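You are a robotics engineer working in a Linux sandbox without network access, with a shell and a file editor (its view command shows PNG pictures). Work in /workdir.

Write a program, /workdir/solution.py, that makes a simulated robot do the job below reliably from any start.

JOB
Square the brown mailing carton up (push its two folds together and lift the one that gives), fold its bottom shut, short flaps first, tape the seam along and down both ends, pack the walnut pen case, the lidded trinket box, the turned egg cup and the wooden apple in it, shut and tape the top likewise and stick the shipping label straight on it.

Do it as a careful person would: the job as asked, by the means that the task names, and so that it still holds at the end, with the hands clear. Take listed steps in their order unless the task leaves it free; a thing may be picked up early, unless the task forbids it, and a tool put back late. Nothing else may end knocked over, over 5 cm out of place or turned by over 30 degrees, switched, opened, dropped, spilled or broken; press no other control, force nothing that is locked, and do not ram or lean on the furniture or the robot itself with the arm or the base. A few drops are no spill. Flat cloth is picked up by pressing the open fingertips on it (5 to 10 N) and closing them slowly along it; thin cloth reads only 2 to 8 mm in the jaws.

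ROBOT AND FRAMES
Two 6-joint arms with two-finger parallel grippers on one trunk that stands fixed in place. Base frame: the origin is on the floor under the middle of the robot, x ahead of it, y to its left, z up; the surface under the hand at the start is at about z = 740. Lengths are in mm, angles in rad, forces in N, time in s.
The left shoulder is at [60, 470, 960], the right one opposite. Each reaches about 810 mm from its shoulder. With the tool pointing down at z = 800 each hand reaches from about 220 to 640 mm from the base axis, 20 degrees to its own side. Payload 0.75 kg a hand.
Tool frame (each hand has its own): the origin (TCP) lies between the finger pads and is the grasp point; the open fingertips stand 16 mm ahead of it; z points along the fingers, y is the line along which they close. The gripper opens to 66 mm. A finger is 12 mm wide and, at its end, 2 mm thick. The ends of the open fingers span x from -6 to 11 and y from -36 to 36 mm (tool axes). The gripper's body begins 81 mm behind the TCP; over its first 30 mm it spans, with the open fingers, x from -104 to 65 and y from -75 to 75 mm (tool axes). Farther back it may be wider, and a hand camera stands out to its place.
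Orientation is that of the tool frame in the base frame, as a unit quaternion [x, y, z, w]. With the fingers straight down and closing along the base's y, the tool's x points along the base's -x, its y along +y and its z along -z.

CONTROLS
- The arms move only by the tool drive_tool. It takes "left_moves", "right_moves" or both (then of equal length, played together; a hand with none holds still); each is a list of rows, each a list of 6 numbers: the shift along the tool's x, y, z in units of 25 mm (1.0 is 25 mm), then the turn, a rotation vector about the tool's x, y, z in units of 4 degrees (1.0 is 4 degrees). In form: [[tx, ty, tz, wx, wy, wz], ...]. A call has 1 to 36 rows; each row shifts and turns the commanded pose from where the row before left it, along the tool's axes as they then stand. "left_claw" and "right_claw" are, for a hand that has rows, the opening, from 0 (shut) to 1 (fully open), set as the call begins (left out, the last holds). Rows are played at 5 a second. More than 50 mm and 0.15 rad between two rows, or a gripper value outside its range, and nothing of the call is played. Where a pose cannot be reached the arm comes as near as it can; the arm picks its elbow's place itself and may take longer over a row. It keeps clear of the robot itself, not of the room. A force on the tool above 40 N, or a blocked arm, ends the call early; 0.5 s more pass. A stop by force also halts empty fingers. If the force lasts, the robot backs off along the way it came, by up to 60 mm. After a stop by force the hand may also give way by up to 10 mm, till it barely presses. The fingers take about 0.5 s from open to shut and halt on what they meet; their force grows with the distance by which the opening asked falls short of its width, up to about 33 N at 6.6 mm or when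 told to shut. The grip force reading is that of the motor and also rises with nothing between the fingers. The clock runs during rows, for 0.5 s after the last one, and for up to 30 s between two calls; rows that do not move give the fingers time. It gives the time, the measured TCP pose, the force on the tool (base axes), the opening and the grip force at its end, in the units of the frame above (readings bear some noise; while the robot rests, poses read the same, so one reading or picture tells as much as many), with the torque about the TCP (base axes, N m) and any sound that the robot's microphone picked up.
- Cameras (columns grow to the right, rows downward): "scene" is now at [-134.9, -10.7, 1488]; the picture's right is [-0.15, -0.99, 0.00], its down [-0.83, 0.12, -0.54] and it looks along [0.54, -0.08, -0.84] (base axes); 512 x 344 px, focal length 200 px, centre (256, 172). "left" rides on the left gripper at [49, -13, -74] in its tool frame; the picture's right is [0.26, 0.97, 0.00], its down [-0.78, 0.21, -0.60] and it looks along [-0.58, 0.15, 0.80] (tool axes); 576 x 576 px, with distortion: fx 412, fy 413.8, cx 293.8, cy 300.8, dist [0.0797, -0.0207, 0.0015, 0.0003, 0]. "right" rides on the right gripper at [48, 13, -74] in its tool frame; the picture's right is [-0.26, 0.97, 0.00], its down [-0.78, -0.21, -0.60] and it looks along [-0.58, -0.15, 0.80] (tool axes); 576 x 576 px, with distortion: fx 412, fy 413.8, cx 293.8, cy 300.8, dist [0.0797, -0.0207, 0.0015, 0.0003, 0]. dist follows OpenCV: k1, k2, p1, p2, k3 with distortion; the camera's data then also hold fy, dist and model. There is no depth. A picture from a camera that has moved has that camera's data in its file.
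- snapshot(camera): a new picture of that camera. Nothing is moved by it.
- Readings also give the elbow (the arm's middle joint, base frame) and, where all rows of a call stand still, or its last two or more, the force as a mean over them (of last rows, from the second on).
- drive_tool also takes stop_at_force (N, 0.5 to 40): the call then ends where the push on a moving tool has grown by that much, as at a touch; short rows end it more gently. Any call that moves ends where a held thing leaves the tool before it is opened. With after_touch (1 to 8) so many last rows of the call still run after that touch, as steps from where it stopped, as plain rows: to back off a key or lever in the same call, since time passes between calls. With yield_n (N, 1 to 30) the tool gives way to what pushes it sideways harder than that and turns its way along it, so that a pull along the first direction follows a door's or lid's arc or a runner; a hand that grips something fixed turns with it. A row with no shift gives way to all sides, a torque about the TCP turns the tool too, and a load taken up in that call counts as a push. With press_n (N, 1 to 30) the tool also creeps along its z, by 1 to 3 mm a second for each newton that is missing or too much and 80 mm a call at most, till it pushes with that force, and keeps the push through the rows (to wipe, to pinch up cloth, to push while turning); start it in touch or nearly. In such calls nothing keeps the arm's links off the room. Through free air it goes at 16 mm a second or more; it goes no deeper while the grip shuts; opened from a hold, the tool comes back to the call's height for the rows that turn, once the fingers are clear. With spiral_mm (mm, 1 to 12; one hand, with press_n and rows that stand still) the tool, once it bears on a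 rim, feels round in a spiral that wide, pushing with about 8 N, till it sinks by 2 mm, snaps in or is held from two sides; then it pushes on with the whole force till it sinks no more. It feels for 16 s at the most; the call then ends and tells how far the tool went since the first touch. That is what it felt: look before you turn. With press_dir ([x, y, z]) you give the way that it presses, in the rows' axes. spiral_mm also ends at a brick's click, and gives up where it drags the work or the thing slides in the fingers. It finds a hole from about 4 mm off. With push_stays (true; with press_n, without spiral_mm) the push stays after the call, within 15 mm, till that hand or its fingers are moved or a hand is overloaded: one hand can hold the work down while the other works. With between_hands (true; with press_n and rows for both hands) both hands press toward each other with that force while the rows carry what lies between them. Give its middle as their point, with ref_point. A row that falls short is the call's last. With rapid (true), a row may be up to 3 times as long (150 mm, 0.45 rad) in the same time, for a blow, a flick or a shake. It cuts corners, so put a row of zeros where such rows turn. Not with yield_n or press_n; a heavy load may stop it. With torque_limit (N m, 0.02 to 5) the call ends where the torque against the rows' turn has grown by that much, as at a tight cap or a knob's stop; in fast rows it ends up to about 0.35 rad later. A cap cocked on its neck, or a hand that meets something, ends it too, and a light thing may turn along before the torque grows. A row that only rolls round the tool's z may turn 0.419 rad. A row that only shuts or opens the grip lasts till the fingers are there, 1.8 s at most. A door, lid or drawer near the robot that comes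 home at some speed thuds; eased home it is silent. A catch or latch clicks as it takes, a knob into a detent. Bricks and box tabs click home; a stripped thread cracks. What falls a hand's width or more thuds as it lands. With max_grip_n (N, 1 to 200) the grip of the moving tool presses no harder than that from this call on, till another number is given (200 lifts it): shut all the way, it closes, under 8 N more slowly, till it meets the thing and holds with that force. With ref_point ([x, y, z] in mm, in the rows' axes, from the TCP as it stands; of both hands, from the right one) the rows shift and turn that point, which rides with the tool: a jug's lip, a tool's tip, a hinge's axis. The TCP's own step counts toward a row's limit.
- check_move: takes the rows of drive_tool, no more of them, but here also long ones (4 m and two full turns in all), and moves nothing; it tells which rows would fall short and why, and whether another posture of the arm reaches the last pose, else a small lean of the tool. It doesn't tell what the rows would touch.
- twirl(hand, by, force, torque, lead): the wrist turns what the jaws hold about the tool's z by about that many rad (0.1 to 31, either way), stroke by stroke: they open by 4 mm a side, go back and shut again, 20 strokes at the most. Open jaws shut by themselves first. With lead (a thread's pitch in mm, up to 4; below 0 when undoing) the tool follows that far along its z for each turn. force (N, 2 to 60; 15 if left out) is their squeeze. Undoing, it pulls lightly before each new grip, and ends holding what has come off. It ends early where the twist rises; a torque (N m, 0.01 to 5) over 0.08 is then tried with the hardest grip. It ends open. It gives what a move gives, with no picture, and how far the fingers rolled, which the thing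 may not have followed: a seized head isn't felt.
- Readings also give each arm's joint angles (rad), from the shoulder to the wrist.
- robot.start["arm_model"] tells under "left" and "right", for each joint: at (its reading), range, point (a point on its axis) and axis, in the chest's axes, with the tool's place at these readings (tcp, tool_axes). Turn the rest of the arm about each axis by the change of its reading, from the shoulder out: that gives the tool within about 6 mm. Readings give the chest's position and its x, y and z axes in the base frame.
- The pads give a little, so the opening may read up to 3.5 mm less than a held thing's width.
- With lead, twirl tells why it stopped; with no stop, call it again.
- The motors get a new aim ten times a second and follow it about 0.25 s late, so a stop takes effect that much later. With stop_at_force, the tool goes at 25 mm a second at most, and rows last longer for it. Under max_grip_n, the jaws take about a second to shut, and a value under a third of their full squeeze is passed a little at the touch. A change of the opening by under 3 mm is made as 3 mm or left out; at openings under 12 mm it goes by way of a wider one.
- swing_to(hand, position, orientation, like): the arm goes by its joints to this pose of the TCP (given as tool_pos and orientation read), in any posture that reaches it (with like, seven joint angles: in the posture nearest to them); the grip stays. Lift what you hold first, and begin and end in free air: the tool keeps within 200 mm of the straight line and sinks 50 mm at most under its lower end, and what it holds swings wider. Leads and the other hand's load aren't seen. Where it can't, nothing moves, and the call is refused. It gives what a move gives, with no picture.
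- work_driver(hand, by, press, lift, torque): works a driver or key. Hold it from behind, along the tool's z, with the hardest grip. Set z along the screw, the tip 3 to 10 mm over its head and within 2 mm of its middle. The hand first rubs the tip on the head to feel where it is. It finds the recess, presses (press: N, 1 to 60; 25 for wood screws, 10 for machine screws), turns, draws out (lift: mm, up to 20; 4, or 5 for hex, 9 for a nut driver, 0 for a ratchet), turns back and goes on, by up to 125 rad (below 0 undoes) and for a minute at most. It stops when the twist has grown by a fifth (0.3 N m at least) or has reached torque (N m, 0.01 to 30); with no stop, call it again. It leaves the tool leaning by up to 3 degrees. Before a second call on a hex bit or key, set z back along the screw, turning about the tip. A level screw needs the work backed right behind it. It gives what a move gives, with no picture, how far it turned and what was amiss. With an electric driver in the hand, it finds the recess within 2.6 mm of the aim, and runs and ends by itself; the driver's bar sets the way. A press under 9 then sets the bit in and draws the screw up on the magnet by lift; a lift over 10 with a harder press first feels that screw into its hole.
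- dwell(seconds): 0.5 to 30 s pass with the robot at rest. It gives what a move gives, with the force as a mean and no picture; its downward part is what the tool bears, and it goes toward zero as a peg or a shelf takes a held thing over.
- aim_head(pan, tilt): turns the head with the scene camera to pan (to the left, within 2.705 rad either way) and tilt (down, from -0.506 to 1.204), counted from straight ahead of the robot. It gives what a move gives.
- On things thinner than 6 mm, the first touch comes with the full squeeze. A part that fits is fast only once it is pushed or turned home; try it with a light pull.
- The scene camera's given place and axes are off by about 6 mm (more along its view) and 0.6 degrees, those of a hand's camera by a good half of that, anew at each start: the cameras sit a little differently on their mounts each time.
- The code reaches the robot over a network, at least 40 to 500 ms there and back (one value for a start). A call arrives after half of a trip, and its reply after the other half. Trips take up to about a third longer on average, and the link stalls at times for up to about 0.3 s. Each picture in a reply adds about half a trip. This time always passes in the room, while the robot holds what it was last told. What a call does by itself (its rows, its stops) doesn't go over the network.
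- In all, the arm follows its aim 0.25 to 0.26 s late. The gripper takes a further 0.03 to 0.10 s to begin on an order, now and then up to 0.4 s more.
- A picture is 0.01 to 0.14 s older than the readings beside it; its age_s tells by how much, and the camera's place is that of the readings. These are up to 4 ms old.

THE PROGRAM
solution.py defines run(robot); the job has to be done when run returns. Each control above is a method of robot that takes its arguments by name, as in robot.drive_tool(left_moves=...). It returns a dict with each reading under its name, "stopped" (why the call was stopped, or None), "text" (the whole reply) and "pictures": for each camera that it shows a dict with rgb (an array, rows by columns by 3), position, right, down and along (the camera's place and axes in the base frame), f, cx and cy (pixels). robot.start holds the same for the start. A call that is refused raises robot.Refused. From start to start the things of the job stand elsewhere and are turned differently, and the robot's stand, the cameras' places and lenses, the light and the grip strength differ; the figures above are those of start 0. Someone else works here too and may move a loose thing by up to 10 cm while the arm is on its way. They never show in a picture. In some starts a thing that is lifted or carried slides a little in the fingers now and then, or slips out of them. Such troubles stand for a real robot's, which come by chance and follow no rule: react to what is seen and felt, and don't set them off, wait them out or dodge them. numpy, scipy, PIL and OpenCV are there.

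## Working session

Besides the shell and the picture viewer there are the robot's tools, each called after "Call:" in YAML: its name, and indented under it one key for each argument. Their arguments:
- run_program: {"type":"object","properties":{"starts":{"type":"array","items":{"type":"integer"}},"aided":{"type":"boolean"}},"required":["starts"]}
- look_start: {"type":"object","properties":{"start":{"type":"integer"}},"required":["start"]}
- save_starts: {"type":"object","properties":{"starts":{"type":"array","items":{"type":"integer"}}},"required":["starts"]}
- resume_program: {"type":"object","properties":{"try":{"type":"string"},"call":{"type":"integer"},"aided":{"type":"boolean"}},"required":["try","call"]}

Start 0 reads:
time: 0.0
left_tool_pos: [347.1, 56.5, 974.3]
left_orientation: [0.003, 1.0, 0.007, -0.006]
left_force: [-0.1, -0.6, 0.6]
left_ft_torque: [0.03, 0.01, -0.02]
left_finger_gap: 66.0
left_finger_force: 0.1
left_joint angles: [0.963, 0.548, 0.0, 1.061, 0.002, 1.552, 0.956]
left_elbow: [178.2, 300.1, 1185.1]
right_tool_pos: [339.7, -243.2, 1072.8]
right_orientation: [0.0, 1.0, -0.005, -0.005]
right_force: [-0.3, -0.1, -0.8]
right_ft_torque: [0.01, -0.01, 0.01]
right_finger_gap: 66.0
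right_finger_force: 0.1
right_joint angles: [0.682, 0.014, 0.0, 1.511, 0.0, 1.632, 0.681]
right_elbow: [108.8, -430.0, 1259.0]
chest position: [0.0, -0.1, 959.9]
chest axes: [[1.0, -0.0004, 0.0], [0.0004, 1.0, 0.0], [0.0, 0.0, 1.0]]
head pan, tilt: [-0.147, 0.998]
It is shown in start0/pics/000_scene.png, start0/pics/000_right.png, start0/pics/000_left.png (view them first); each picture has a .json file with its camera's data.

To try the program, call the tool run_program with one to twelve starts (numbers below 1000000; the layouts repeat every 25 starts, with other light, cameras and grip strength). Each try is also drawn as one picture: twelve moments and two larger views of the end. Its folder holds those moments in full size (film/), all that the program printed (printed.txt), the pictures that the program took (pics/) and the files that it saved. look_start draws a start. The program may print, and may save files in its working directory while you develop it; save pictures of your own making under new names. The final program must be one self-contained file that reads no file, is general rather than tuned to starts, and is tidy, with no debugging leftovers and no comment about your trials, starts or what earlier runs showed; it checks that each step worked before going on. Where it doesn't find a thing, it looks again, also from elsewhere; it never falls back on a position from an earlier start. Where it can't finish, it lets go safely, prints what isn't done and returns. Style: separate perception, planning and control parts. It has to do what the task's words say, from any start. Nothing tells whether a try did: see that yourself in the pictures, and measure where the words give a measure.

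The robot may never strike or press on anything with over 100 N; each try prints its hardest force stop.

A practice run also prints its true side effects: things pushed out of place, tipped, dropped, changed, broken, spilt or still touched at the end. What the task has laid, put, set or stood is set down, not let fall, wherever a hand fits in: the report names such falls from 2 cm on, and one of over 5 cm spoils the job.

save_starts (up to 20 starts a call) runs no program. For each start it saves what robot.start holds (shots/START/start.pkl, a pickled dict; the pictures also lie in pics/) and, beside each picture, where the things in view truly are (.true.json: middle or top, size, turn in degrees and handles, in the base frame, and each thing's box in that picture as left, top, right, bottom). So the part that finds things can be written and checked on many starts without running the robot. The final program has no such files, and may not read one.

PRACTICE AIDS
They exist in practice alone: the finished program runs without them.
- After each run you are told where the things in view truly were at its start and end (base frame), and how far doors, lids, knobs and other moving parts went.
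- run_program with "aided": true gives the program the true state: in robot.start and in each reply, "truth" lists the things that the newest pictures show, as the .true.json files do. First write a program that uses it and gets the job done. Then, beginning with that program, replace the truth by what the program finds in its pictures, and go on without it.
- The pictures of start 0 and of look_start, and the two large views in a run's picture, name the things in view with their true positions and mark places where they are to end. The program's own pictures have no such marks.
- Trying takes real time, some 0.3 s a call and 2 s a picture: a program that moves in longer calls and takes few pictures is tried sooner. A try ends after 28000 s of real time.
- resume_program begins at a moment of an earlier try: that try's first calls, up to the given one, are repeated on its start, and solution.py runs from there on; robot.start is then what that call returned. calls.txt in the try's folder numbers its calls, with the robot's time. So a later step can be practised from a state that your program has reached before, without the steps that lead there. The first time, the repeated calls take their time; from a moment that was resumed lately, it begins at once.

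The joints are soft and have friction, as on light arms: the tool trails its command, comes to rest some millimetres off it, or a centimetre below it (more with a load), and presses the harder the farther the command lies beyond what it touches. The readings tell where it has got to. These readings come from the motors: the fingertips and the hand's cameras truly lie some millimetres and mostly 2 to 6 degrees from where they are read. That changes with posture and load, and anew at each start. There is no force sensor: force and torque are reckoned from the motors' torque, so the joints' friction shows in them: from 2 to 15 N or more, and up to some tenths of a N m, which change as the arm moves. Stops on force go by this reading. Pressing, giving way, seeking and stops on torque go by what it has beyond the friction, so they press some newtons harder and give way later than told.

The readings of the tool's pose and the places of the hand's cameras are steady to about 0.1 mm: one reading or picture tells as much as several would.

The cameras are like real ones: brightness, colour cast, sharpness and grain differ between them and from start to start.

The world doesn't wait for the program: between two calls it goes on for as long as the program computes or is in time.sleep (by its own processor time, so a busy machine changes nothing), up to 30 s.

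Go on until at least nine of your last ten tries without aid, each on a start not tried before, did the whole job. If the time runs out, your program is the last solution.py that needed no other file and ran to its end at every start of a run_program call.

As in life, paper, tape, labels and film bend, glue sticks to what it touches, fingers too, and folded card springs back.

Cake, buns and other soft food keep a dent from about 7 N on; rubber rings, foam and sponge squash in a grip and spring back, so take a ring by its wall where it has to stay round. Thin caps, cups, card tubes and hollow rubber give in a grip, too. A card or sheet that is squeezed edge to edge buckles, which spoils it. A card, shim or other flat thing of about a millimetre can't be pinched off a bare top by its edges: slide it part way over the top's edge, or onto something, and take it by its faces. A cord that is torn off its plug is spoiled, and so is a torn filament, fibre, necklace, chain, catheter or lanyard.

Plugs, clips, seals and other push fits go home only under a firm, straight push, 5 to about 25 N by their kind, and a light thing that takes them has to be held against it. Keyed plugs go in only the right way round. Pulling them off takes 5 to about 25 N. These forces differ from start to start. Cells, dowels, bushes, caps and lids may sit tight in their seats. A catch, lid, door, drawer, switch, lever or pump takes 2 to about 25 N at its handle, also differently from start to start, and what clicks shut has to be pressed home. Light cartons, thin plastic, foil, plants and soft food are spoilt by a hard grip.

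```bash
cd /workdir; ls -laR . | head -50; cat start0/pics/*.json; nproc; free -g; python3 -V
```

```text
.:
total 16
drwxr-xr-x  4 agent agent 4096 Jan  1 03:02 .
drwxr-xr-x 22 root  root  4096 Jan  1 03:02 ..
drwxr-xr-x  2 agent agent 4096 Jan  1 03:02 pics
drwxr-xr-x  3 agent agent 4096 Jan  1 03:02 start0

./pics:
total 8
drwxr-xr-x 2 agent agent 4096 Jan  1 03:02 .
drwxr-xr-x 4 agent agent 4096 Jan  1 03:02 ..

./start0:
total 12
drwxr-xr-x 3 agent agent 4096 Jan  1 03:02 .
drwxr-xr-x 4 agent agent 4096 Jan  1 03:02 ..
drwxr-xr-x 2 agent agent 4096 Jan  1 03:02 pics

./start0/pics:
total 1168
drwxr-xr-x 2 agent agent   4096 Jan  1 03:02 .
drwxr-xr-x 3 agent agent   4096 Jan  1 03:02 ..
-rw-r--r-- 1 agent agent    273 Jan  1  1970 000_left.json
-rw-r--r-- 1 agent agent 494271 Jan  1  1970 000_left.png
-rw-r--r-- 1 agent agent    275 Jan  1  1970 000_right.json
-rw-r--r-- 1 agent agent 430203 Jan  1  1970 000_right.png
-rw-r--r-- 1 agent agent    196 Jan  1  1970 000_scene.json
-rw-r--r-- 1 agent agent 241767 Jan  1  1970 000_scene.png
{"position": [299.7, 42.6, 1049.4], "right": [-0.2508, 0.9679, 0.0163], "down": [0.7837, 0.1931, 0.5905], "along": [0.5683, 0.1608, -0.8069], "f": 412.0, "cx": 293.8, "cy": 300.8, "fy": 413.8, "dist": [0.0797, -0.0207, 0.0015, 0.0003, 0], "model": "radial", "age_s": 0.037}{"position": [292.2, -229.4, 1147.2], "right": [0.2561, 0.9666, -0.0122], "down": [0.7822, -0.1998, 0.59], "along": [0.5679, -0.1607, -0.8072], "f": 412.0, "cx": 293.8, "cy": 300.8, "fy": 413.8, "dist": [0.0797, -0.0207, 0.0015, 0.0003, 0], "model": "radial", "age_s": 0.028}{"position": [-134.9, -10.7, 1488.0], "right": [-0.1468, -0.9892, 0.0], "down": [-0.8313, 0.1234, -0.5419], "along": [0.536, -0.0795, -0.8404], "f": 199.6, "cx": 256.0, "cy": 172.0, "age_s": 0.04}2
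               total        used        free      shared  buff/cache   available
Mem:               3           0           3           0           0           3
Swap:              0           0           0
Python 3.13.15
```

View /workdir/start0/pics/000_scene.png

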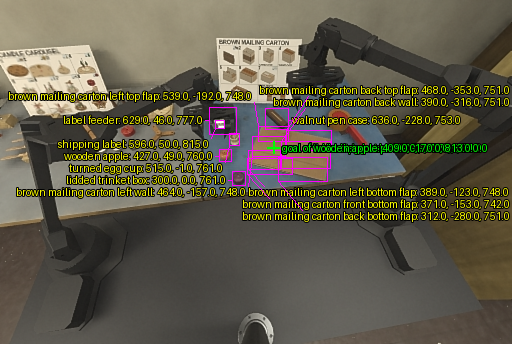

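View /workdir/start0/pics/000_right.png

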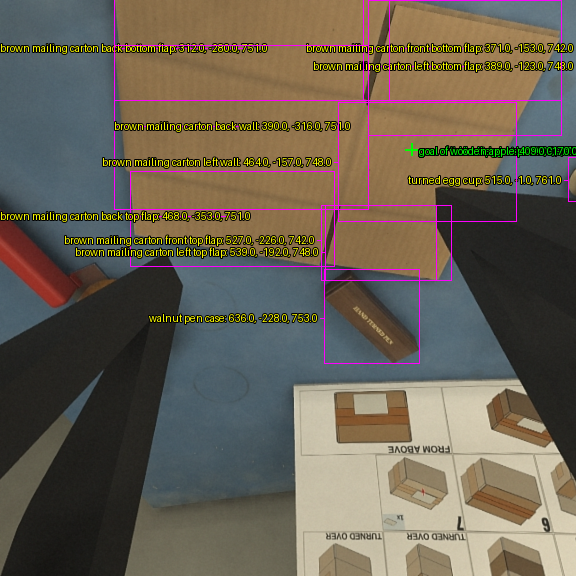

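View /workdir/start0/pics/000_left.png

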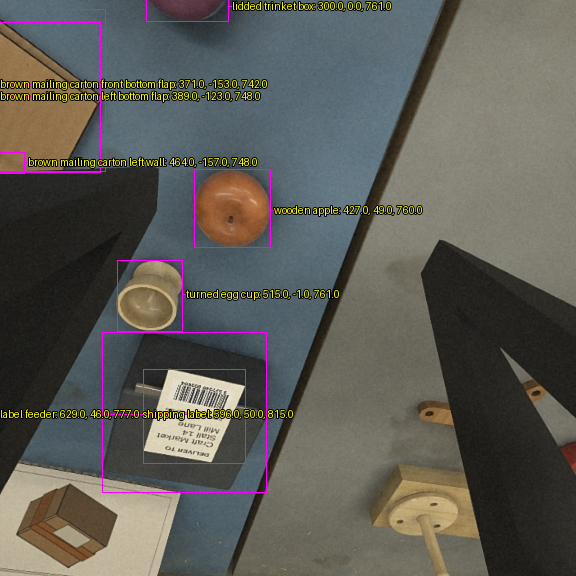

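Call:
save_starts:
  starts: [0,1,2,3,4,5,6,7,8,9,10,11,12,13,14,15,16,17,18,19]

```text
shots/0: start.pkl, pics/000_scene.true.json, pics/000_right.true.json, pics/000_left.true.json
shots/1: start.pkl, pics/000_scene.true.json, pics/000_right.true.json, pics/000_left.true.json
shots/2: start.pkl, pics/000_scene.true.json, pics/000_right.true.json, pics/000_left.true.json
shots/3: start.pkl, pics/000_scene.true.json, pics/000_right.true.json, pics/000_left.true.json
shots/4: start.pkl, pics/000_scene.true.json, pics/000_right.true.json, pics/000_left.true.json
shots/5: start.pkl, pics/000_scene.true.json, pics/000_right.true.json, pics/000_left.true.json
shots/6: start.pkl, pics/000_scene.true.json, pics/000_right.true.json, pics/000_left.true.json
shots/7: start.pkl, pics/000_scene.true.json, pics/000_right.true.json, pics/000_left.true.json
shots/8: start.pkl, pics/000_scene.true.json, pics/000_right.true.json, pics/000_left.true.json
shots/9: start.pkl, pics/000_scene.true.json, pics/000_right.true.json, pics/000_left.true.json
shots/10: start.pkl, pics/000_scene.true.json, pics/000_right.true.json, pics/000_left.true.json
shots/11: start.pkl, pics/000_scene.true.json, pics/000_right.true.json, pics/000_left.true.json
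shots/12: start.pkl, pics/000_scene.true.json, pics/000_right.true.json, pics/000_left.true.json
shots/13: start.pkl, pics/000_scene.true.json, pics/000_right.true.json, pics/000_left.true.json
shots/14: start.pkl, pics/000_scene.true.json, pics/000_right.true.json, pics/000_left.true.json
shots/15: start.pkl, pics/000_scene.true.json, pics/000_right.true.json, pics/000_left.true.json
shots/16: start.pkl, pics/000_scene.true.json, pics/000_right.true.json, pics/000_left.true.json
shots/17: start.pkl, pics/000_scene.true.json, pics/000_right.true.json, pics/000_left.true.json
shots/18: start.pkl, pics/000_scene.true.json, pics/000_right.true.json, pics/000_left.true.json
shots/19: start.pkl, pics/000_scene.true.json, pics/000_right.true.json, pics/000_left.true.json
```

Call:
look_start:
  start: 1

```text
time: 0.0
left_tool_pos: [341.4, 85.0, 989.2]
left_orientation: [0.002, 1.0, 0.007, -0.006]
left_force: [-0.9, 0.0, 0.2]
left_ft_torque: [-0.04, 0.04, 0.01]
left_finger_gap: 65.9
left_finger_force: 0.1
left_joint angles: [0.939, 0.438, 0.0, 1.192, 0.002, 1.531, 0.934]
left_elbow: [167.0, 324.0, 1207.0]
right_tool_pos: [436.0, -264.4, 993.5]
right_orientation: [-0.002, 1.0, -0.004, -0.006]
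right_force: [0.3, -0.3, 0.6]
right_ft_torque: [0.02, 0.0, 0.01]
right_finger_gap: 65.9
right_finger_force: 0.1
right_joint angles: [0.501, 0.258, 0.0, 1.45, 0.0, 1.447, 0.497]
right_elbow: [178.1, -404.9, 1235.0]
chest position: [-0.0, 0.0, 959.9]
chest axes: [[1.0, 0.0, 0.0], [0.0, 1.0, 0.0], [0.0, 0.0, 1.0]]
head pan, tilt: [-0.361, 0.827]
pictures: runs/002_start1/pics/000_scene.png, runs/002_start1/pics/000_right.png, runs/002_start1/pics/000_left.png
```

```bash
cd /workdir; cat shots/0/pics/000_scene.true.json; echo; python3 -c "
import pickle
d=pickle.load(open('shots/0/start.pkl','rb'))
for k,v in d.items():
    if k=='pictures':
        for c,p in v.items(): print(c,{a:(b if a!='rgb' else b.shape) for a,b in p.items()})
    else: print(k,':',v)
"
```

```text
{"time_s": 0.0, "things": [{"name": "walnut pen case", "centre": [636.0, -228.0, 753.0], "size": [144.0, 40.0, 26.0], "yaw": 27.0, "tilt": 0, "foot_top_z": [740.0, 766.0], "box": [265, 108, 288, 129]}, {"name": "brown mailing carton inside", "top": [409.0, -170.0, 813.0], "size": [198.0, 128.0], "yaw": -115.0}, {"name": "lidded trinket box", "centre": [300.0, 0.0, 761.0], "size": [52.0, 52.0, 43.0], "yaw": -50.0, "tilt": 0, "foot_top_z": [740.0, 783.0], "box": [232, 171, 245, 185]}, {"name": "turned egg cup", "centre": [515.0, -1.0, 761.0], "size": [44.0, 44.0, 42.0], "yaw": 166.0, "tilt": 0, "foot_top_z": [740.0, 782.0], "box": [229, 133, 239, 145]}, {"name": "wooden apple", "centre": [427.0, 49.0, 760.0], "size": [54.0, 54.0, 41.0], "yaw": -76.0, "tilt": 0, "foot_top_z": [740.0, 781.0], "box": [219, 149, 231, 161]}, {"name": "shipping label", "centre": [596.0, 50.0, 815.0], "size": [60.0, 100.0, 0.0], "yaw": -96.0, "tilt": 0, "foot_top_z": [814.0, 816.0], "box": [215, 120, 224, 128]}, {"name": "brown mailing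 carton left bottom flap", "centre": [389.0, -123.0, 748.0], "handles": [[355.0, -131.0, 749.0]], "moves": "turns", "axis": [-0.42, -0.91, 0.03], "pivot": [422.0, -138.0, 748.0], "now": 0.0, "shut_open": [90.0, 0.0], "box": [248, 150, 280, 169]}, {"name": "brown mailing carton front bottom flap", "centre": [371.0, -153.0, 742.0], "handles": [[361.0, -110.0, 742.0]], "moves": "turns", "axis": [0.42, 0.91, 0.0], "pivot": [403.0, -168.0, 742.0], "now": 0.0, "shut_open": [90.0, 0.0], "box": [247, 158, 292, 174]}, {"name": "brown mailing carton back bottom flap", "centre": [312.0, -280.0, 751.0], "handles": [[273.0, -299.0, 751.0]], "moves": "turns", "axis": [-0.42, -0.91, 0.0], "pivot": [344.0, -295.0, 751.0], "now": 0.0, "shut_open": [90.0, 0.0], "box": [278, 157, 327, 181]}, {"name": "brown mailing carton back wall", "centre": [390.0, -316.0, 751.0], "moves": "turns", "axis": [-0.91, 0.42, 0.0], "pivot": [346.0, -411.0, 749.0], "now": 178.0, "shut_open": [90.0, 0.0], "box": [281, 141, 330, 168]}, {"name": "brown mailing carton left wall", "centre": [464.0, -157.0, 748.0], "moves": "turns", "axis": [-0.91, 0.42, 0.0], "pivot": [434.0, -221.0, 749.0], "now": 2.0, "shut_open": [90.0, 0.0], "box": [252, 136, 285, 156]}, {"name": "label feeder", "centre": [629.0, 46.0, 777.0], "size": [120.0, 118.0, 75.0], "yaw": -96.0, "tilt": 0, "foot_top_z": [740.0, 815.0], "box": [209, 107, 236, 134]}, {"name": "brown mailing carton back top flap", "centre": [468.0, -353.0, 751.0], "handles": [[493.0, -364.0, 751.0]], "moves": "turns", "axis": [0.42, 0.91, 0.0], "pivot": [436.0, -337.0, 751.0], "now": 0.0, "shut_open": [90.0, 0.0], "box": [286, 130, 331, 150]}, {"name": "brown mailing carton front top flap", "centre": [527.0, -226.0, 742.0], "handles": [[552.0, -237.0, 742.0]], "moves": "turns",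 "axis": [-0.42, -0.91, 0.0], "pivot": [495.0, -211.0, 742.0], "now": 0.0, "shut_open": [90.0, 0.0]}, {"name": "brown mailing carton left top flap", "centre": [539.0, -192.0, 748.0], "handles": [[563.0, -204.0, 748.0]], "moves": "turns", "axis": [0.42, 0.91, -0.03], "pivot": [506.0, -177.0, 748.0], "now": 0.0, "shut_open": [90.0, 0.0], "box": [258, 126, 288, 141]}]}
stopped : None
text : time: 0.0
left_tool_pos: [347.1, 56.5, 974.3]
left_orientation: [0.003, 1.0, 0.007, -0.006]
left_force: [-0.1, -0.6, 0.6]
left_ft_torque: [0.03, 0.01, -0.02]
left_finger_gap: 66.0
left_finger_force: 0.1
left_joint angles: [0.963, 0.548, 0.0, 1.061, 0.002, 1.552, 0.956]
left_elbow: [178.2, 300.1, 1185.1]
right_tool_pos: [339.7, -243.2, 1072.8]
right_orientation: [0.0, 1.0, -0.005, -0.005]
right_force: [-0.3, -0.1, -0.8]
right_ft_torque: [0.01, -0.01, 0.01]
right_finger_gap: 66.0
right_finger_force: 0.1
right_joint angles: [0.682, 0.014, 0.0, 1.511, 0.0, 1.632, 0.681]
right_elbow: [108.8, -430.0, 1259.0]
chest position: [0.0, -0.1, 959.9]
chest axes: [[1.0, -0.0004, 0.0], [0.0004, 1.0, 0.0], [0.0, 0.0, 1.0]]
head pan, tilt: [-0.147, 0.998]
time : 0.0
left_tool_pos : [347.1, 56.5, 974.3]
left_orientation : [0.003, 1.0, 0.007, -0.006]
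left_force : [-0.1, -0.6, 0.6]
left_ft_torque : [0.03, 0.01, -0.02]
left_finger_gap : 66.0
left_finger_force : 0.1
left_joint angles : [0.963, 0.548, 0.0, 1.061, 0.002, 1.552, 0.956]
left_elbow : [178.2, 300.1, 1185.1]
right_tool_pos : [339.7, -243.2, 1072.8]
right_orientation : [0.0, 1.0, -0.005, -0.005]
right_force : [-0.3, -0.1, -0.8]
right_ft_torque : [0.01, -0.01, 0.01]
right_finger_gap : 66.0
right_finger_force : 0.1
right_joint angles : [0.682, 0.014, 0.0, 1.511, 0.0, 1.632, 0.681]
right_elbow : [108.8, -430.0, 1259.0]
chest position : [0.0, -0.1, 959.9]
chest axes : [[1.0, -0.0004, 0.0], [0.0004, 1.0, 0.0], [0.0, 0.0, 1.0]]
head pan, tilt : [-0.147, 0.998]
scene {'position': array([-134.9,  -10.7, 1488. ]), 'right': array([-0.1468, -0.9892,  0.    ]), 'down': array([-0.8313,  0.1234, -0.5419]), 'along': array([ 0.536 , -0.0795, -0.8404]), 'f': 199.6, 'cx': 256.0, 'cy': 172.0, 'age_s': 0.04, 'rgb': (344, 512, 3)}
right {'position': array([ 292.2, -229.4, 1147.2]), 'right': array([ 0.2561,  0.9666, -0.0122]), 'down': array([ 0.7822, -0.1998,  0.59  ]), 'along': array([ 0.5679, -0.1607, -0.8072]), 'f': 412.0, 'cx': 293.8, 'cy': 300.8, 'fy': 413.8, 'dist': array([ 0.0797, -0.0207,  0.0015,  0.0003,  0.    ]), 'model': 'radial', 'age_s': 0.028, 'rgb': (576, 576, 3)}
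left {'position': array([ 299.7,   42.6, 1049.4]), 'right': array([-0.2508,  0.9679,  0.0163]), 'down': array([0.7837, 0.1931, 0.5905]), 'along': array([ 0.5683,  0.1608, -0.8069]), 'f': 412.0, 'cx': 293.8, 'cy': 300.8, 'fy': 413.8, 'dist': array([ 0.0797, -0.0207,  0.0015,  0.0003,  0.    ]), 'model': 'radial', 'age_s': 0.037, 'rgb': (576, 576, 3)}
arm_model : {'left': {'at': [0.9629, 0.54716, 0.0, 1.06081, 0.00227, 1.55195, 0.95731], 'range': [[-3.05433, 3.05433], [-1.81514, 1.22173], [0.0, 0.0], [0.03491, 3.10669], [-3.05433, 3.05433], [-1.8326, 2.19911], [-3.05433, 3.05433]], 'point': [[60.0, 470.0, -48.1], [60.0, 470.0, 0.0], [60.0, 470.0, 0.0], [178.2, 300.1, 225.2], [292.4, 136.1, 217.8], [349.4, 54.0, 214.0], [348.1, 55.5, 109.3]], 'axis': [[0.0, 0.0, -1.0], [0.8208, 0.5712, 0.0], [0.0, 0.0, 0.0], [0.8208, 0.5712, 0.0], [-0.5708, 0.8203, 0.0372], [0.8208, 0.5712, -0.0022], [0.0123, -0.0138, 0.9998]], 'slides': [False, False, False, False, False, False, False], 'tcp': [347.1, 56.8, 14.3], 'tool_axes': [[-0.9999, 0.0047, 0.0116], [0.0048, 0.9999, 0.0138], [-0.0115, 0.0138, -0.9998]]}, 'right': {'at': [0.68155, 0.01361, 0.0, 1.51233, 0.00017, 1.63118, 0.68033], 'range': [[-3.05433, 3.05433], [-1.81514, 1.22173], [0.0, 0.0], [0.03491, 3.10669], [-3.05433, 3.05433], [-1.8326, 2.19911], [-3.05433, 3.05433]], 'point': [[60.0, -470.0, -48.0], [60.0, -470.0, 0.0], [60.0, -470.0, 0.0], [109.4, -429.9, 299.2], [264.6, -304.0, 308.1], [342.2, -241.1, 312.6], [340.9, -242.1, 207.9]], 'axis': [[0.0, 0.0, 1.0], [-0.63, 0.7766, 0.0], [0.0, 0.0, 0.0], [-0.63, 0.7766, 0.0], [0.7758, 0.6294, 0.0449], [-0.63, 0.7766, 0.0001], [-0.0121, -0.0097, -0.9999]], 'slides': [False, False, False, False, False, False, False], 'tcp': [339.8, -243.0, 112.9], 'tool_axes': [[-0.9999, -0.0004, 0.0113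], [-0.0005, 1.0, -0.0097], [-0.0113, -0.0097, -0.9999]]}}
```

Call:
save_starts:
  starts: [20,21,22,23,24]

```text
shots/20: start.pkl, pics/000_scene.true.json, pics/000_right.true.json, pics/000_left.true.json
shots/21: start.pkl, pics/000_scene.true.json, pics/000_right.true.json, pics/000_left.true.json
shots/22: start.pkl, pics/000_scene.true.json, pics/000_right.true.json, pics/000_left.true.json
shots/23: start.pkl, pics/000_scene.true.json, pics/000_right.true.json, pics/000_left.true.json
shots/24: start.pkl, pics/000_scene.true.json, pics/000_right.true.json, pics/000_left.true.json
```

```bash
cd /workdir; mkdir -p tmp tools; cat > tools/mont.py <<'E'
import sys,cv2,numpy as np
def mont(files,out,cols,scale=1.0,crop=None,label=True):
    ims=[]
    for f in files:
        im=cv2.imread(f) if isinstance(f,str) else f
        if crop: im=im[crop[1]:crop[3],crop[0]:crop[2]]
        im=cv2.resize(im,None,fx=scale,fy=scale,interpolation=cv2.INTER_CUBIC if scale>1 else cv2.INTER_AREA)
        if label and isinstance(f,str): cv2.putText(im,'/'.join(f.split('/')[-3:]).replace('pics/','')[-30:],(3,14),0,0.45,(0,255,255),1)
        ims.append(im)
    h=max(i.shape[0] for i in ims);w=max(i.shape[1] for i in ims)
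    rows=(len(ims)+cols-1)//cols
    M=np.zeros((rows*h,cols*w,3),np.uint8)
    for k,i in enumerate(ims): M[k//cols*h:k//cols*h+i.shape[0],k%cols*w:k%cols*w+i.shape[1]]=i
    cv2.imwrite(out,M)
if __name__=='__main__':
    mont(sys.argv[4:],sys.argv[1],int(sys.argv[2]),float(sys.argv[3]))
E
python3 tools/mont.py tmp/m.png 3 1.2 shots/{0,1,2,3,4,5,6,7,8}/pics/000_scene.png
cat > tmp/a.py <<'E'
import json,glob
for s in range(25):
    T={}
    for c in ['scene','left','right']:
        for t in json.load(open(f'shots/{s}/pics/000_{c}.true.json'))['things']: T[t['name']]=t
    print('---',s)
    for n,t in sorted(T.items()):
        if 'flap' in n or 'wall' in n: continue
        print('  ',n,t.get('centre',t.get('top')),t.get('size'),t.get('yaw'))
E
python3 tmp/a.py
```

```text
--- 0
   brown mailing carton inside [409.0, -170.0, 813.0] [198.0, 128.0] -115.0
   label feeder [629.0, 46.0, 777.0] [120.0, 118.0, 75.0] -96.0
   lidded trinket box [300.0, 0.0, 761.0] [52.0, 52.0, 43.0] -50.0
   shipping label [596.0, 50.0, 815.0] [60.0, 100.0, 0.0] -96.0
   turned egg cup [515.0, -1.0, 761.0] [44.0, 44.0, 42.0] 166.0
   walnut pen case [636.0, -228.0, 753.0] [144.0, 40.0, 26.0] 27.0
   wooden apple [427.0, 49.0, 760.0] [54.0, 54.0, 41.0] -76.0
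--- 1
   brown mailing carton [393.0, -180.0, 742.0] [210.0, 101.0, 4.0] -66.0
   brown mailing carton inside [352.0, -198.0, 813.0] [198.0, 128.0] -66.0
   lidded trinket box [303.0, 81.0, 761.0] [52.0, 52.0, 43.0] -113.0
   red tape gun [477.0, -533.0, 769.0] [307.0, 125.0, 58.0] -2.0
   shipping label [649.0, 86.0, 815.0] [60.0, 100.0, 0.0] -80.0
   turned egg cup [611.0, -51.0, 761.0] [44.0, 44.0, 42.0] 85.0
   walnut pen case [486.0, 65.0, 753.0] [144.0, 40.0, 26.0] -18.0
   wooden apple [428.0, 153.0, 760.0] [54.0, 54.0, 41.0] -6.0
--- 2
   brown mailing carton [427.0, -62.0, 742.0] [210.0, 101.0, 4.0] -106.0
   brown mailing carton inside [384.0, -50.0, 813.0] [198.0, 128.0] -106.0
   label feeder [631.0, 96.0, 777.0] [120.0, 118.0, 75.0] -76.0
   lidded trinket box [454.0, 193.0, 761.0] [52.0, 52.0, 43.0] 31.0
   shipping label [599.0, 88.0, 815.0] [60.0, 100.0, 0.0] -76.0
   turned egg cup [445.0, 114.0, 761.0] [44.0, 44.0, 42.0] 172.0
   walnut pen case [642.0, -150.0, 753.0] [144.0, 40.0, 26.0] -83.0
   wooden apple [282.0, 46.0, 760.0] [54.0, 54.0, 41.0] -121.0
--- 3
   brown mailing carton [357.0, -112.0, 742.0] [210.0, 101.0, 4.0] -61.0
   brown mailing carton inside [317.0, -133.0, 813.0] [198.0, 128.0] -61.0
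   label feeder [613.0, 138.0, 777.0] [120.0, 118.0, 75.0] -84.0
   lidded trinket box [305.0, 161.0, 761.0] [52.0, 52.0, 43.0] 131.0
   shipping label [580.0, 135.0, 815.0] [60.0, 100.0, 0.0] -84.0
   turned egg cup [545.0, -10.0, 761.0] [44.0, 44.0, 42.0] -87.0
   walnut pen case [577.0, -130.0, 753.0] [144.0, 40.0, 26.0] -55.0
   wooden apple [452.0, 149.0, 760.0] [54.0, 54.0, 41.0] 133.0
--- 4
   brown mailing carton [405.0, -150.0, 742.0] [210.0, 101.0, 4.0] -90.0
   brown mailing carton inside [360.0, -150.0, 813.0] [198.0, 128.0] -90.0
   lidded trinket box [514.0, 12.0, 761.0] [52.0, 52.0, 43.0] -66.0
   red tape gun [434.0, -526.0, 769.0] [307.0, 125.0, 58.0] 10.0
   shipping label [598.0, 80.0, 815.0] [60.0, 100.0, 0.0] -90.0
   turned egg cup [420.0, 12.0, 761.0] [44.0, 44.0, 42.0] 89.0
   walnut pen case [667.0, -227.0, 753.0] [144.0, 40.0, 26.0] -71.0
   wooden apple [360.0, 170.0, 760.0] [54.0, 54.0, 41.0] -154.0
--- 5
   brown mailing carton [401.0, -196.0, 742.0] [210.0, 101.0, 4.0] -92.0
   brown mailing carton inside [356.0, -195.0, 813.0] [198.0, 128.0] -92.0
   label feeder [593.0, 3.0, 777.0] [120.0, 118.0, 75.0] -90.0
   lidded trinket box [313.0, 18.0, 761.0] [52.0, 52.0, 43.0] -132.0
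   red tape gun [382.0, -587.0, 769.0] [307.0, 125.0, 58.0] 12.0
   shipping label [560.0, 2.0, 815.0] [60.0, 100.0, 0.0] -90.0
   turned egg cup [569.0, 111.0, 761.0] [44.0, 44.0, 42.0] -31.0
   walnut pen case [604.0, -166.0, 753.0] [144.0, 40.0, 26.0] 149.0
   wooden apple [409.0, 2.0, 760.0] [54.0, 54.0, 41.0] -87.0
--- 6
   brown mailing carton [405.0, -150.0, 742.0] [210.0, 101.0, 4.0] -90.0
   brown mailing carton inside [360.0, -150.0, 813.0] [198.0, 128.0] -90.0
   lidded trinket box [290.0, 33.0, 761.0] [52.0, 52.0, 43.0] 28.0
   red tape gun [434.0, -526.0, 769.0] [307.0, 125.0, 58.0] 10.0
   shipping label [598.0, 80.0, 815.0] [60.0, 100.0, 0.0] -90.0
   turned egg cup [325.0, 128.0, 761.0] [44.0, 44.0, 42.0] 39.0
   walnut pen case [634.0, -157.0, 753.0] [144.0, 40.0, 26.0] -132.0
   wooden apple [458.0, 154.0, 760.0] [54.0, 54.0, 41.0] 101.0
--- 7
   brown mailing carton [392.0, -262.0, 742.0] [210.0, 101.0, 4.0] -94.0
   brown mailing carton inside [348.0, -258.0, 813.0] [198.0, 128.0] -94.0
   label feeder [587.0, -45.0, 777.0] [120.0, 118.0, 75.0] -83.0
   lidded trinket box [382.0, 24.0, 761.0] [52.0, 52.0, 43.0] 18.0
   shipping label [554.0, -49.0, 815.0] [60.0, 100.0, 0.0] -83.0
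   turned egg cup [281.0, -94.0, 761.0] [44.0, 44.0, 42.0] 19.0
   walnut pen case [596.0, -255.0, 753.0] [144.0, 40.0, 26.0] -87.0
   wooden apple [401.0, -84.0, 760.0] [54.0, 54.0, 41.0] -66.0
--- 8
   brown mailing carton [381.0, -166.0, 742.0] [210.0, 101.0, 4.0] -73.0
   brown mailing carton inside [338.0, -179.0, 813.0] [198.0, 128.0] -73.0
   label feeder [643.0, 34.0, 777.0] [120.0, 118.0, 75.0] -84.0
   lidded trinket box [348.0, 94.0, 761.0] [52.0, 52.0, 43.0] 77.0
   shipping label [610.0, 31.0, 815.0] [60.0, 100.0, 0.0] -84.0
   turned egg cup [297.0, 12.0, 761.0] [44.0, 44.0, 42.0] -122.0
   walnut pen case [608.0, -129.0, 753.0] [144.0, 40.0, 26.0] -177.0
   wooden apple [465.0, 20.0, 760.0] [54.0, 54.0, 41.0] 117.0
--- 9
   brown mailing carton [353.0, -177.0, 742.0] [210.0, 101.0, 4.0] -95.0
   brown mailing carton inside [308.0, -173.0, 813.0] [198.0, 128.0] -95.0
   label feeder [669.0, 102.0, 777.0] [120.0, 118.0, 75.0] -68.0
   lidded trinket box [434.0, 142.0, 761.0] [52.0, 52.0, 43.0] -147.0
   shipping label [638.0, 89.0, 815.0] [60.0, 100.0, 0.0] -68.0
   turned egg cup [303.0, 91.0, 761.0] [44.0, 44.0, 42.0] 168.0
   walnut pen case [643.0, -124.0, 753.0] [144.0, 40.0, 26.0] -120.0
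   wooden apple [388.0, 54.0, 760.0] [54.0, 54.0, 41.0] 106.0
--- 10
   brown mailing carton inside [329.0, -156.0, 813.0] [198.0, 128.0] -80.0
   lidded trinket box [325.0, 135.0, 761.0] [52.0, 52.0, 43.0] -115.0
   red tape gun [454.0, -483.0, 769.0] [307.0, 125.0, 58.0] 19.0
   shipping label [589.0, 12.0, 815.0] [60.0, 100.0, 0.0] -98.0
   turned egg cup [635.0, 125.0, 761.0] [44.0, 44.0, 42.0] -127.0
   vane hub [650.0, 565.0, 753.0] [58.0, 58.0, 26.0] -90.0
   walnut pen case [657.0, -160.0, 753.0] [144.0, 40.0, 26.0] -100.0
   wooden apple [493.0, 60.0, 760.0] [54.0, 54.0, 41.0] 128.0
--- 11
   brown mailing carton inside [368.0, -306.0, 813.0] [198.0, 128.0] -71.0
   lidded trinket box [427.0, -101.0, 761.0] [52.0, 52.0, 43.0] -133.0
   red tape gun [482.0, -658.0, 769.0] [307.0, 125.0, 58.0] 11.0
   shipping label [574.0, -9.0, 815.0] [60.0, 100.0, 0.0] -86.0
   turned egg cup [299.0, -24.0, 761.0] [44.0, 44.0, 42.0] 43.0
   vane hub [650.0, 465.0, 753.0] [58.0, 58.0, 26.0] -90.0
   walnut pen case [630.0, -247.0, 753.0] [144.0, 40.0, 26.0] -169.0
   wooden apple [432.0, 25.0, 760.0] [54.0, 54.0, 41.0] -91.0
--- 12
   brown mailing carton [403.0, -99.0, 742.0] [210.0, 101.0, 4.0] -71.0
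   brown mailing carton inside [361.0, -113.0, 813.0] [198.0, 128.0] -71.0
   label feeder [700.0, 140.0, 777.0] [120.0, 118.0, 75.0] -74.0
   lidded trinket box [563.0, 93.0, 761.0] [52.0, 52.0, 43.0] -29.0
   shipping label [669.0, 131.0, 815.0] [60.0, 100.0, 0.0] -74.0
   turned egg cup [373.0, 65.0, 761.0] [44.0, 44.0, 42.0] -84.0
   walnut pen case [649.0, -178.0, 753.0] [144.0, 40.0, 26.0] -72.0
   wooden apple [326.0, 157.0, 760.0] [54.0, 54.0, 41.0] 24.0
--- 13
   brown mailing carton [434.0, -127.0, 742.0] [210.0, 101.0, 4.0] -94.0
   brown mailing carton inside [390.0, -124.0, 813.0] [198.0, 128.0] -94.0
   lidded trinket box [380.0, 60.0, 761.0] [52.0, 52.0, 43.0] 75.0
   red tape gun [470.0, -467.0, 769.0] [307.0, 125.0, 58.0] 10.0
   shipping label [593.0, 45.0, 815.0] [60.0, 100.0, 0.0] -66.0
   turned egg cup [386.0, 141.0, 761.0] [44.0, 44.0, 42.0] 141.0
   walnut pen case [669.0, -128.0, 753.0] [144.0, 40.0, 26.0] -63.0
   wooden apple [456.0, 30.0, 760.0] [54.0, 54.0, 41.0] -93.0
--- 14
   brown mailing carton [407.0, -147.0, 742.0] [210.0, 101.0, 4.0] -93.0
   brown mailing carton inside [362.0, -144.0, 813.0] [198.0, 128.0] -93.0
   label feeder [699.0, 103.0, 777.0] [120.0, 118.0, 75.0] -94.0
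   lidded trinket box [582.0, -11.0, 761.0] [52.0, 52.0, 43.0] -37.0
   shipping label [666.0, 105.0, 815.0] [60.0, 100.0, 0.0] -94.0
   turned egg cup [354.0, 24.0, 761.0] [44.0, 44.0, 42.0] -161.0
   walnut pen case [646.0, -175.0, 753.0] [144.0, 40.0, 26.0] -80.0
   wooden apple [545.0, 83.0, 760.0] [54.0, 54.0, 41.0] -143.0
--- 15
   brown mailing carton [389.0, -119.0, 742.0] [210.0, 101.0, 4.0] -100.0
   brown mailing carton inside [345.0, -111.0, 813.0] [198.0, 128.0] -100.0
   label feeder [616.0, 155.0, 777.0] [120.0, 118.0, 75.0] -98.0
   lidded trinket box [305.0, 83.0, 761.0] [52.0, 52.0, 43.0] -91.0
   shipping label [584.0, 159.0, 815.0] [60.0, 100.0, 0.0] -98.0
   turned egg cup [392.0, 207.0, 761.0] [44.0, 44.0, 42.0] 84.0
   walnut pen case [632.0, -67.0, 753.0] [144.0, 40.0, 26.0] 45.0
   wooden apple [406.0, 108.0, 760.0] [54.0, 54.0, 41.0] -54.0
--- 16
   brown mailing carton [405.0, -250.0, 742.0] [210.0, 101.0, 4.0] -90.0
   brown mailing carton inside [360.0, -250.0, 813.0] [198.0, 128.0] -90.0
   label feeder [631.0, -20.0, 777.0] [120.0, 118.0, 75.0] -90.0
   lidded trinket box [301.0, -90.0, 761.0] [52.0, 52.0, 43.0] 109.0
   shipping label [598.0, -20.0, 815.0] [60.0, 100.0, 0.0] -90.0
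   turned egg cup [335.0, 2.0, 761.0] [44.0, 44.0, 42.0] -83.0
   walnut pen case [620.0, -185.0, 753.0] [144.0, 40.0, 26.0] 36.0
   wooden apple [488.0, -67.0, 760.0] [54.0, 54.0, 41.0] -130.0
--- 17
   brown mailing carton [425.0, -132.0, 742.0] [210.0, 101.0, 4.0] -93.0
   brown mailing carton inside [380.0, -129.0, 813.0] [198.0, 128.0] -93.0
   lidded trinket box [410.0, 57.0, 761.0] [52.0, 52.0, 43.0] -61.0
   shipping label [618.0, 109.0, 815.0] [60.0, 100.0, 0.0] -107.0
   turned egg cup [675.0, -163.0, 761.0] [44.0, 44.0, 42.0] -79.0
   walnut pen case [590.0, -140.0, 753.0] [144.0, 40.0, 26.0] 91.0
   wooden apple [311.0, 50.0, 760.0] [54.0, 54.0, 41.0] -69.0
--- 18
   brown mailing carton [371.0, -154.0, 742.0] [210.0, 101.0, 4.0] -108.0
   brown mailing carton inside [329.0, -140.0, 813.0] [198.0, 128.0] -108.0
   label feeder [520.0, 167.0, 777.0] [120.0, 118.0, 75.0] -96.0
   lidded trinket box [295.0, 116.0, 761.0] [52.0, 52.0, 43.0] 170.0
   shipping label [487.0, 170.0, 815.0] [60.0, 100.0, 0.0] -96.0
   turned egg cup [403.0, 114.0, 761.0] [44.0, 44.0, 42.0] 11.0
   walnut pen case [578.0, 9.0, 753.0] [144.0, 40.0, 26.0] 63.0
   wooden apple [284.0, 212.0, 760.0] [54.0, 54.0, 41.0] -164.0
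--- 19
   brown mailing carton [468.0, -26.0, 742.0] [210.0, 101.0, 4.0] -82.0
   brown mailing carton inside [424.0, -32.0, 813.0] [198.0, 128.0] -82.0
   lidded trinket box [318.0, 168.0, 761.0] [52.0, 52.0, 43.0] 63.0
   red tape gun [474.0, -378.0, 769.0] [307.0, 125.0, 58.0] 14.0
   shipping label [649.0, 173.0, 815.0] [60.0, 100.0, 0.0] -88.0
   turned egg cup [423.0, 127.0, 761.0] [44.0, 44.0, 42.0] -4.0
   walnut pen case [675.0, -151.0, 753.0] [144.0, 40.0, 26.0] -90.0
   wooden apple [432.0, 204.0, 760.0] [54.0, 54.0, 41.0] -64.0
--- 20
   brown mailing carton [405.0, -150.0, 742.0] [210.0, 101.0, 4.0] -90.0
   brown mailing carton inside [360.0, -150.0, 813.0] [198.0, 128.0] -90.0
   label feeder [631.0, 80.0, 777.0] [120.0, 118.0, 75.0] -90.0
   lidded trinket box [581.0, -46.0, 761.0] [52.0, 52.0, 43.0] -99.0
   shipping label [598.0, 80.0, 815.0] [60.0, 100.0, 0.0] -90.0
   turned egg cup [515.0, 40.0, 761.0] [44.0, 44.0, 42.0] 63.0
   walnut pen case [635.0, -234.0, 753.0] [144.0, 40.0, 26.0] 50.0
   wooden apple [346.0, 152.0, 760.0] [54.0, 54.0, 41.0] 65.0
--- 21
   brown mailing carton [389.0, -126.0, 742.0] [210.0, 101.0, 4.0] -97.0
   brown mailing carton inside [345.0, -120.0, 813.0] [198.0, 128.0] -97.0
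   lidded trinket box [571.0, -29.0, 761.0] [52.0, 52.0, 43.0] 96.0
   red tape gun [522.0, -499.0, 769.0] [307.0, 125.0, 58.0] 9.0
   shipping label [643.0, 98.0, 815.0] [60.0, 100.0, 0.0] -105.0
   turned egg cup [447.0, 32.0, 761.0] [44.0, 44.0, 42.0] 132.0
   walnut pen case [647.0, -152.0, 753.0] [144.0, 40.0, 26.0] 98.0
   wooden apple [311.0, 122.0, 760.0] [54.0, 54.0, 41.0] -156.0
--- 22
   brown mailing carton [319.0, -112.0, 742.0] [210.0, 101.0, 4.0] -89.0
   brown mailing carton inside [274.0, -113.0, 813.0] [198.0, 128.0] -89.0
   label feeder [486.0, 133.0, 777.0] [120.0, 118.0, 75.0] -59.0
   lidded trinket box [290.0, 137.0, 761.0] [52.0, 52.0, 43.0] -1.0
   red tape gun [411.0, -436.0, 769.0] [307.0, 125.0, 58.0] 21.0
   shipping label [458.0, 116.0, 815.0] [60.0, 100.0, 0.0] -59.0
   turned egg cup [313.0, 62.0, 761.0] [44.0, 44.0, 42.0] 44.0
   walnut pen case [560.0, -150.0, 753.0] [144.0, 40.0, 26.0] -64.0
   wooden apple [529.0, -15.0, 760.0] [54.0, 54.0, 41.0] 80.0
--- 23
   brown mailing carton [400.0, -140.0, 742.0] [210.0, 101.0, 4.0] -101.0
   brown mailing carton inside [356.0, -131.0, 813.0] [198.0, 128.0] -101.0
   lidded trinket box [632.0, -124.0, 761.0] [52.0, 52.0, 43.0] -3.0
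   red tape gun [434.0, -484.0, 769.0] [307.0, 125.0, 58.0] 6.0
   shipping label [586.0, 14.0, 815.0] [60.0, 100.0, 0.0] -82.0
   turned egg cup [409.0, 117.0, 761.0] [44.0, 44.0, 42.0] -37.0
   walnut pen case [620.0, -290.0, 753.0] [144.0, 40.0, 26.0] -16.0
   wooden apple [458.0, 30.0, 760.0] [54.0, 54.0, 41.0] -166.0
--- 24
   brown mailing carton [405.0, -150.0, 742.0] [210.0, 101.0, 4.0] -90.0
   brown mailing carton inside [360.0, -150.0, 813.0] [198.0, 128.0] -90.0
   label feeder [631.0, 80.0, 777.0] [120.0, 118.0, 75.0] -90.0
   lidded trinket box [394.0, 9.0, 761.0] [52.0, 52.0, 43.0] 79.0
   shipping label [598.0, 80.0, 815.0] [60.0, 100.0, 0.0] -90.0
   turned egg cup [520.0, 84.0, 761.0] [44.0, 44.0, 42.0] -163.0
   walnut pen case [633.0, -77.0, 753.0] [144.0, 40.0, 26.0] 52.0
   wooden apple [394.0, 119.0, 760.0] [54.0, 54.0, 41.0] 101.0
```

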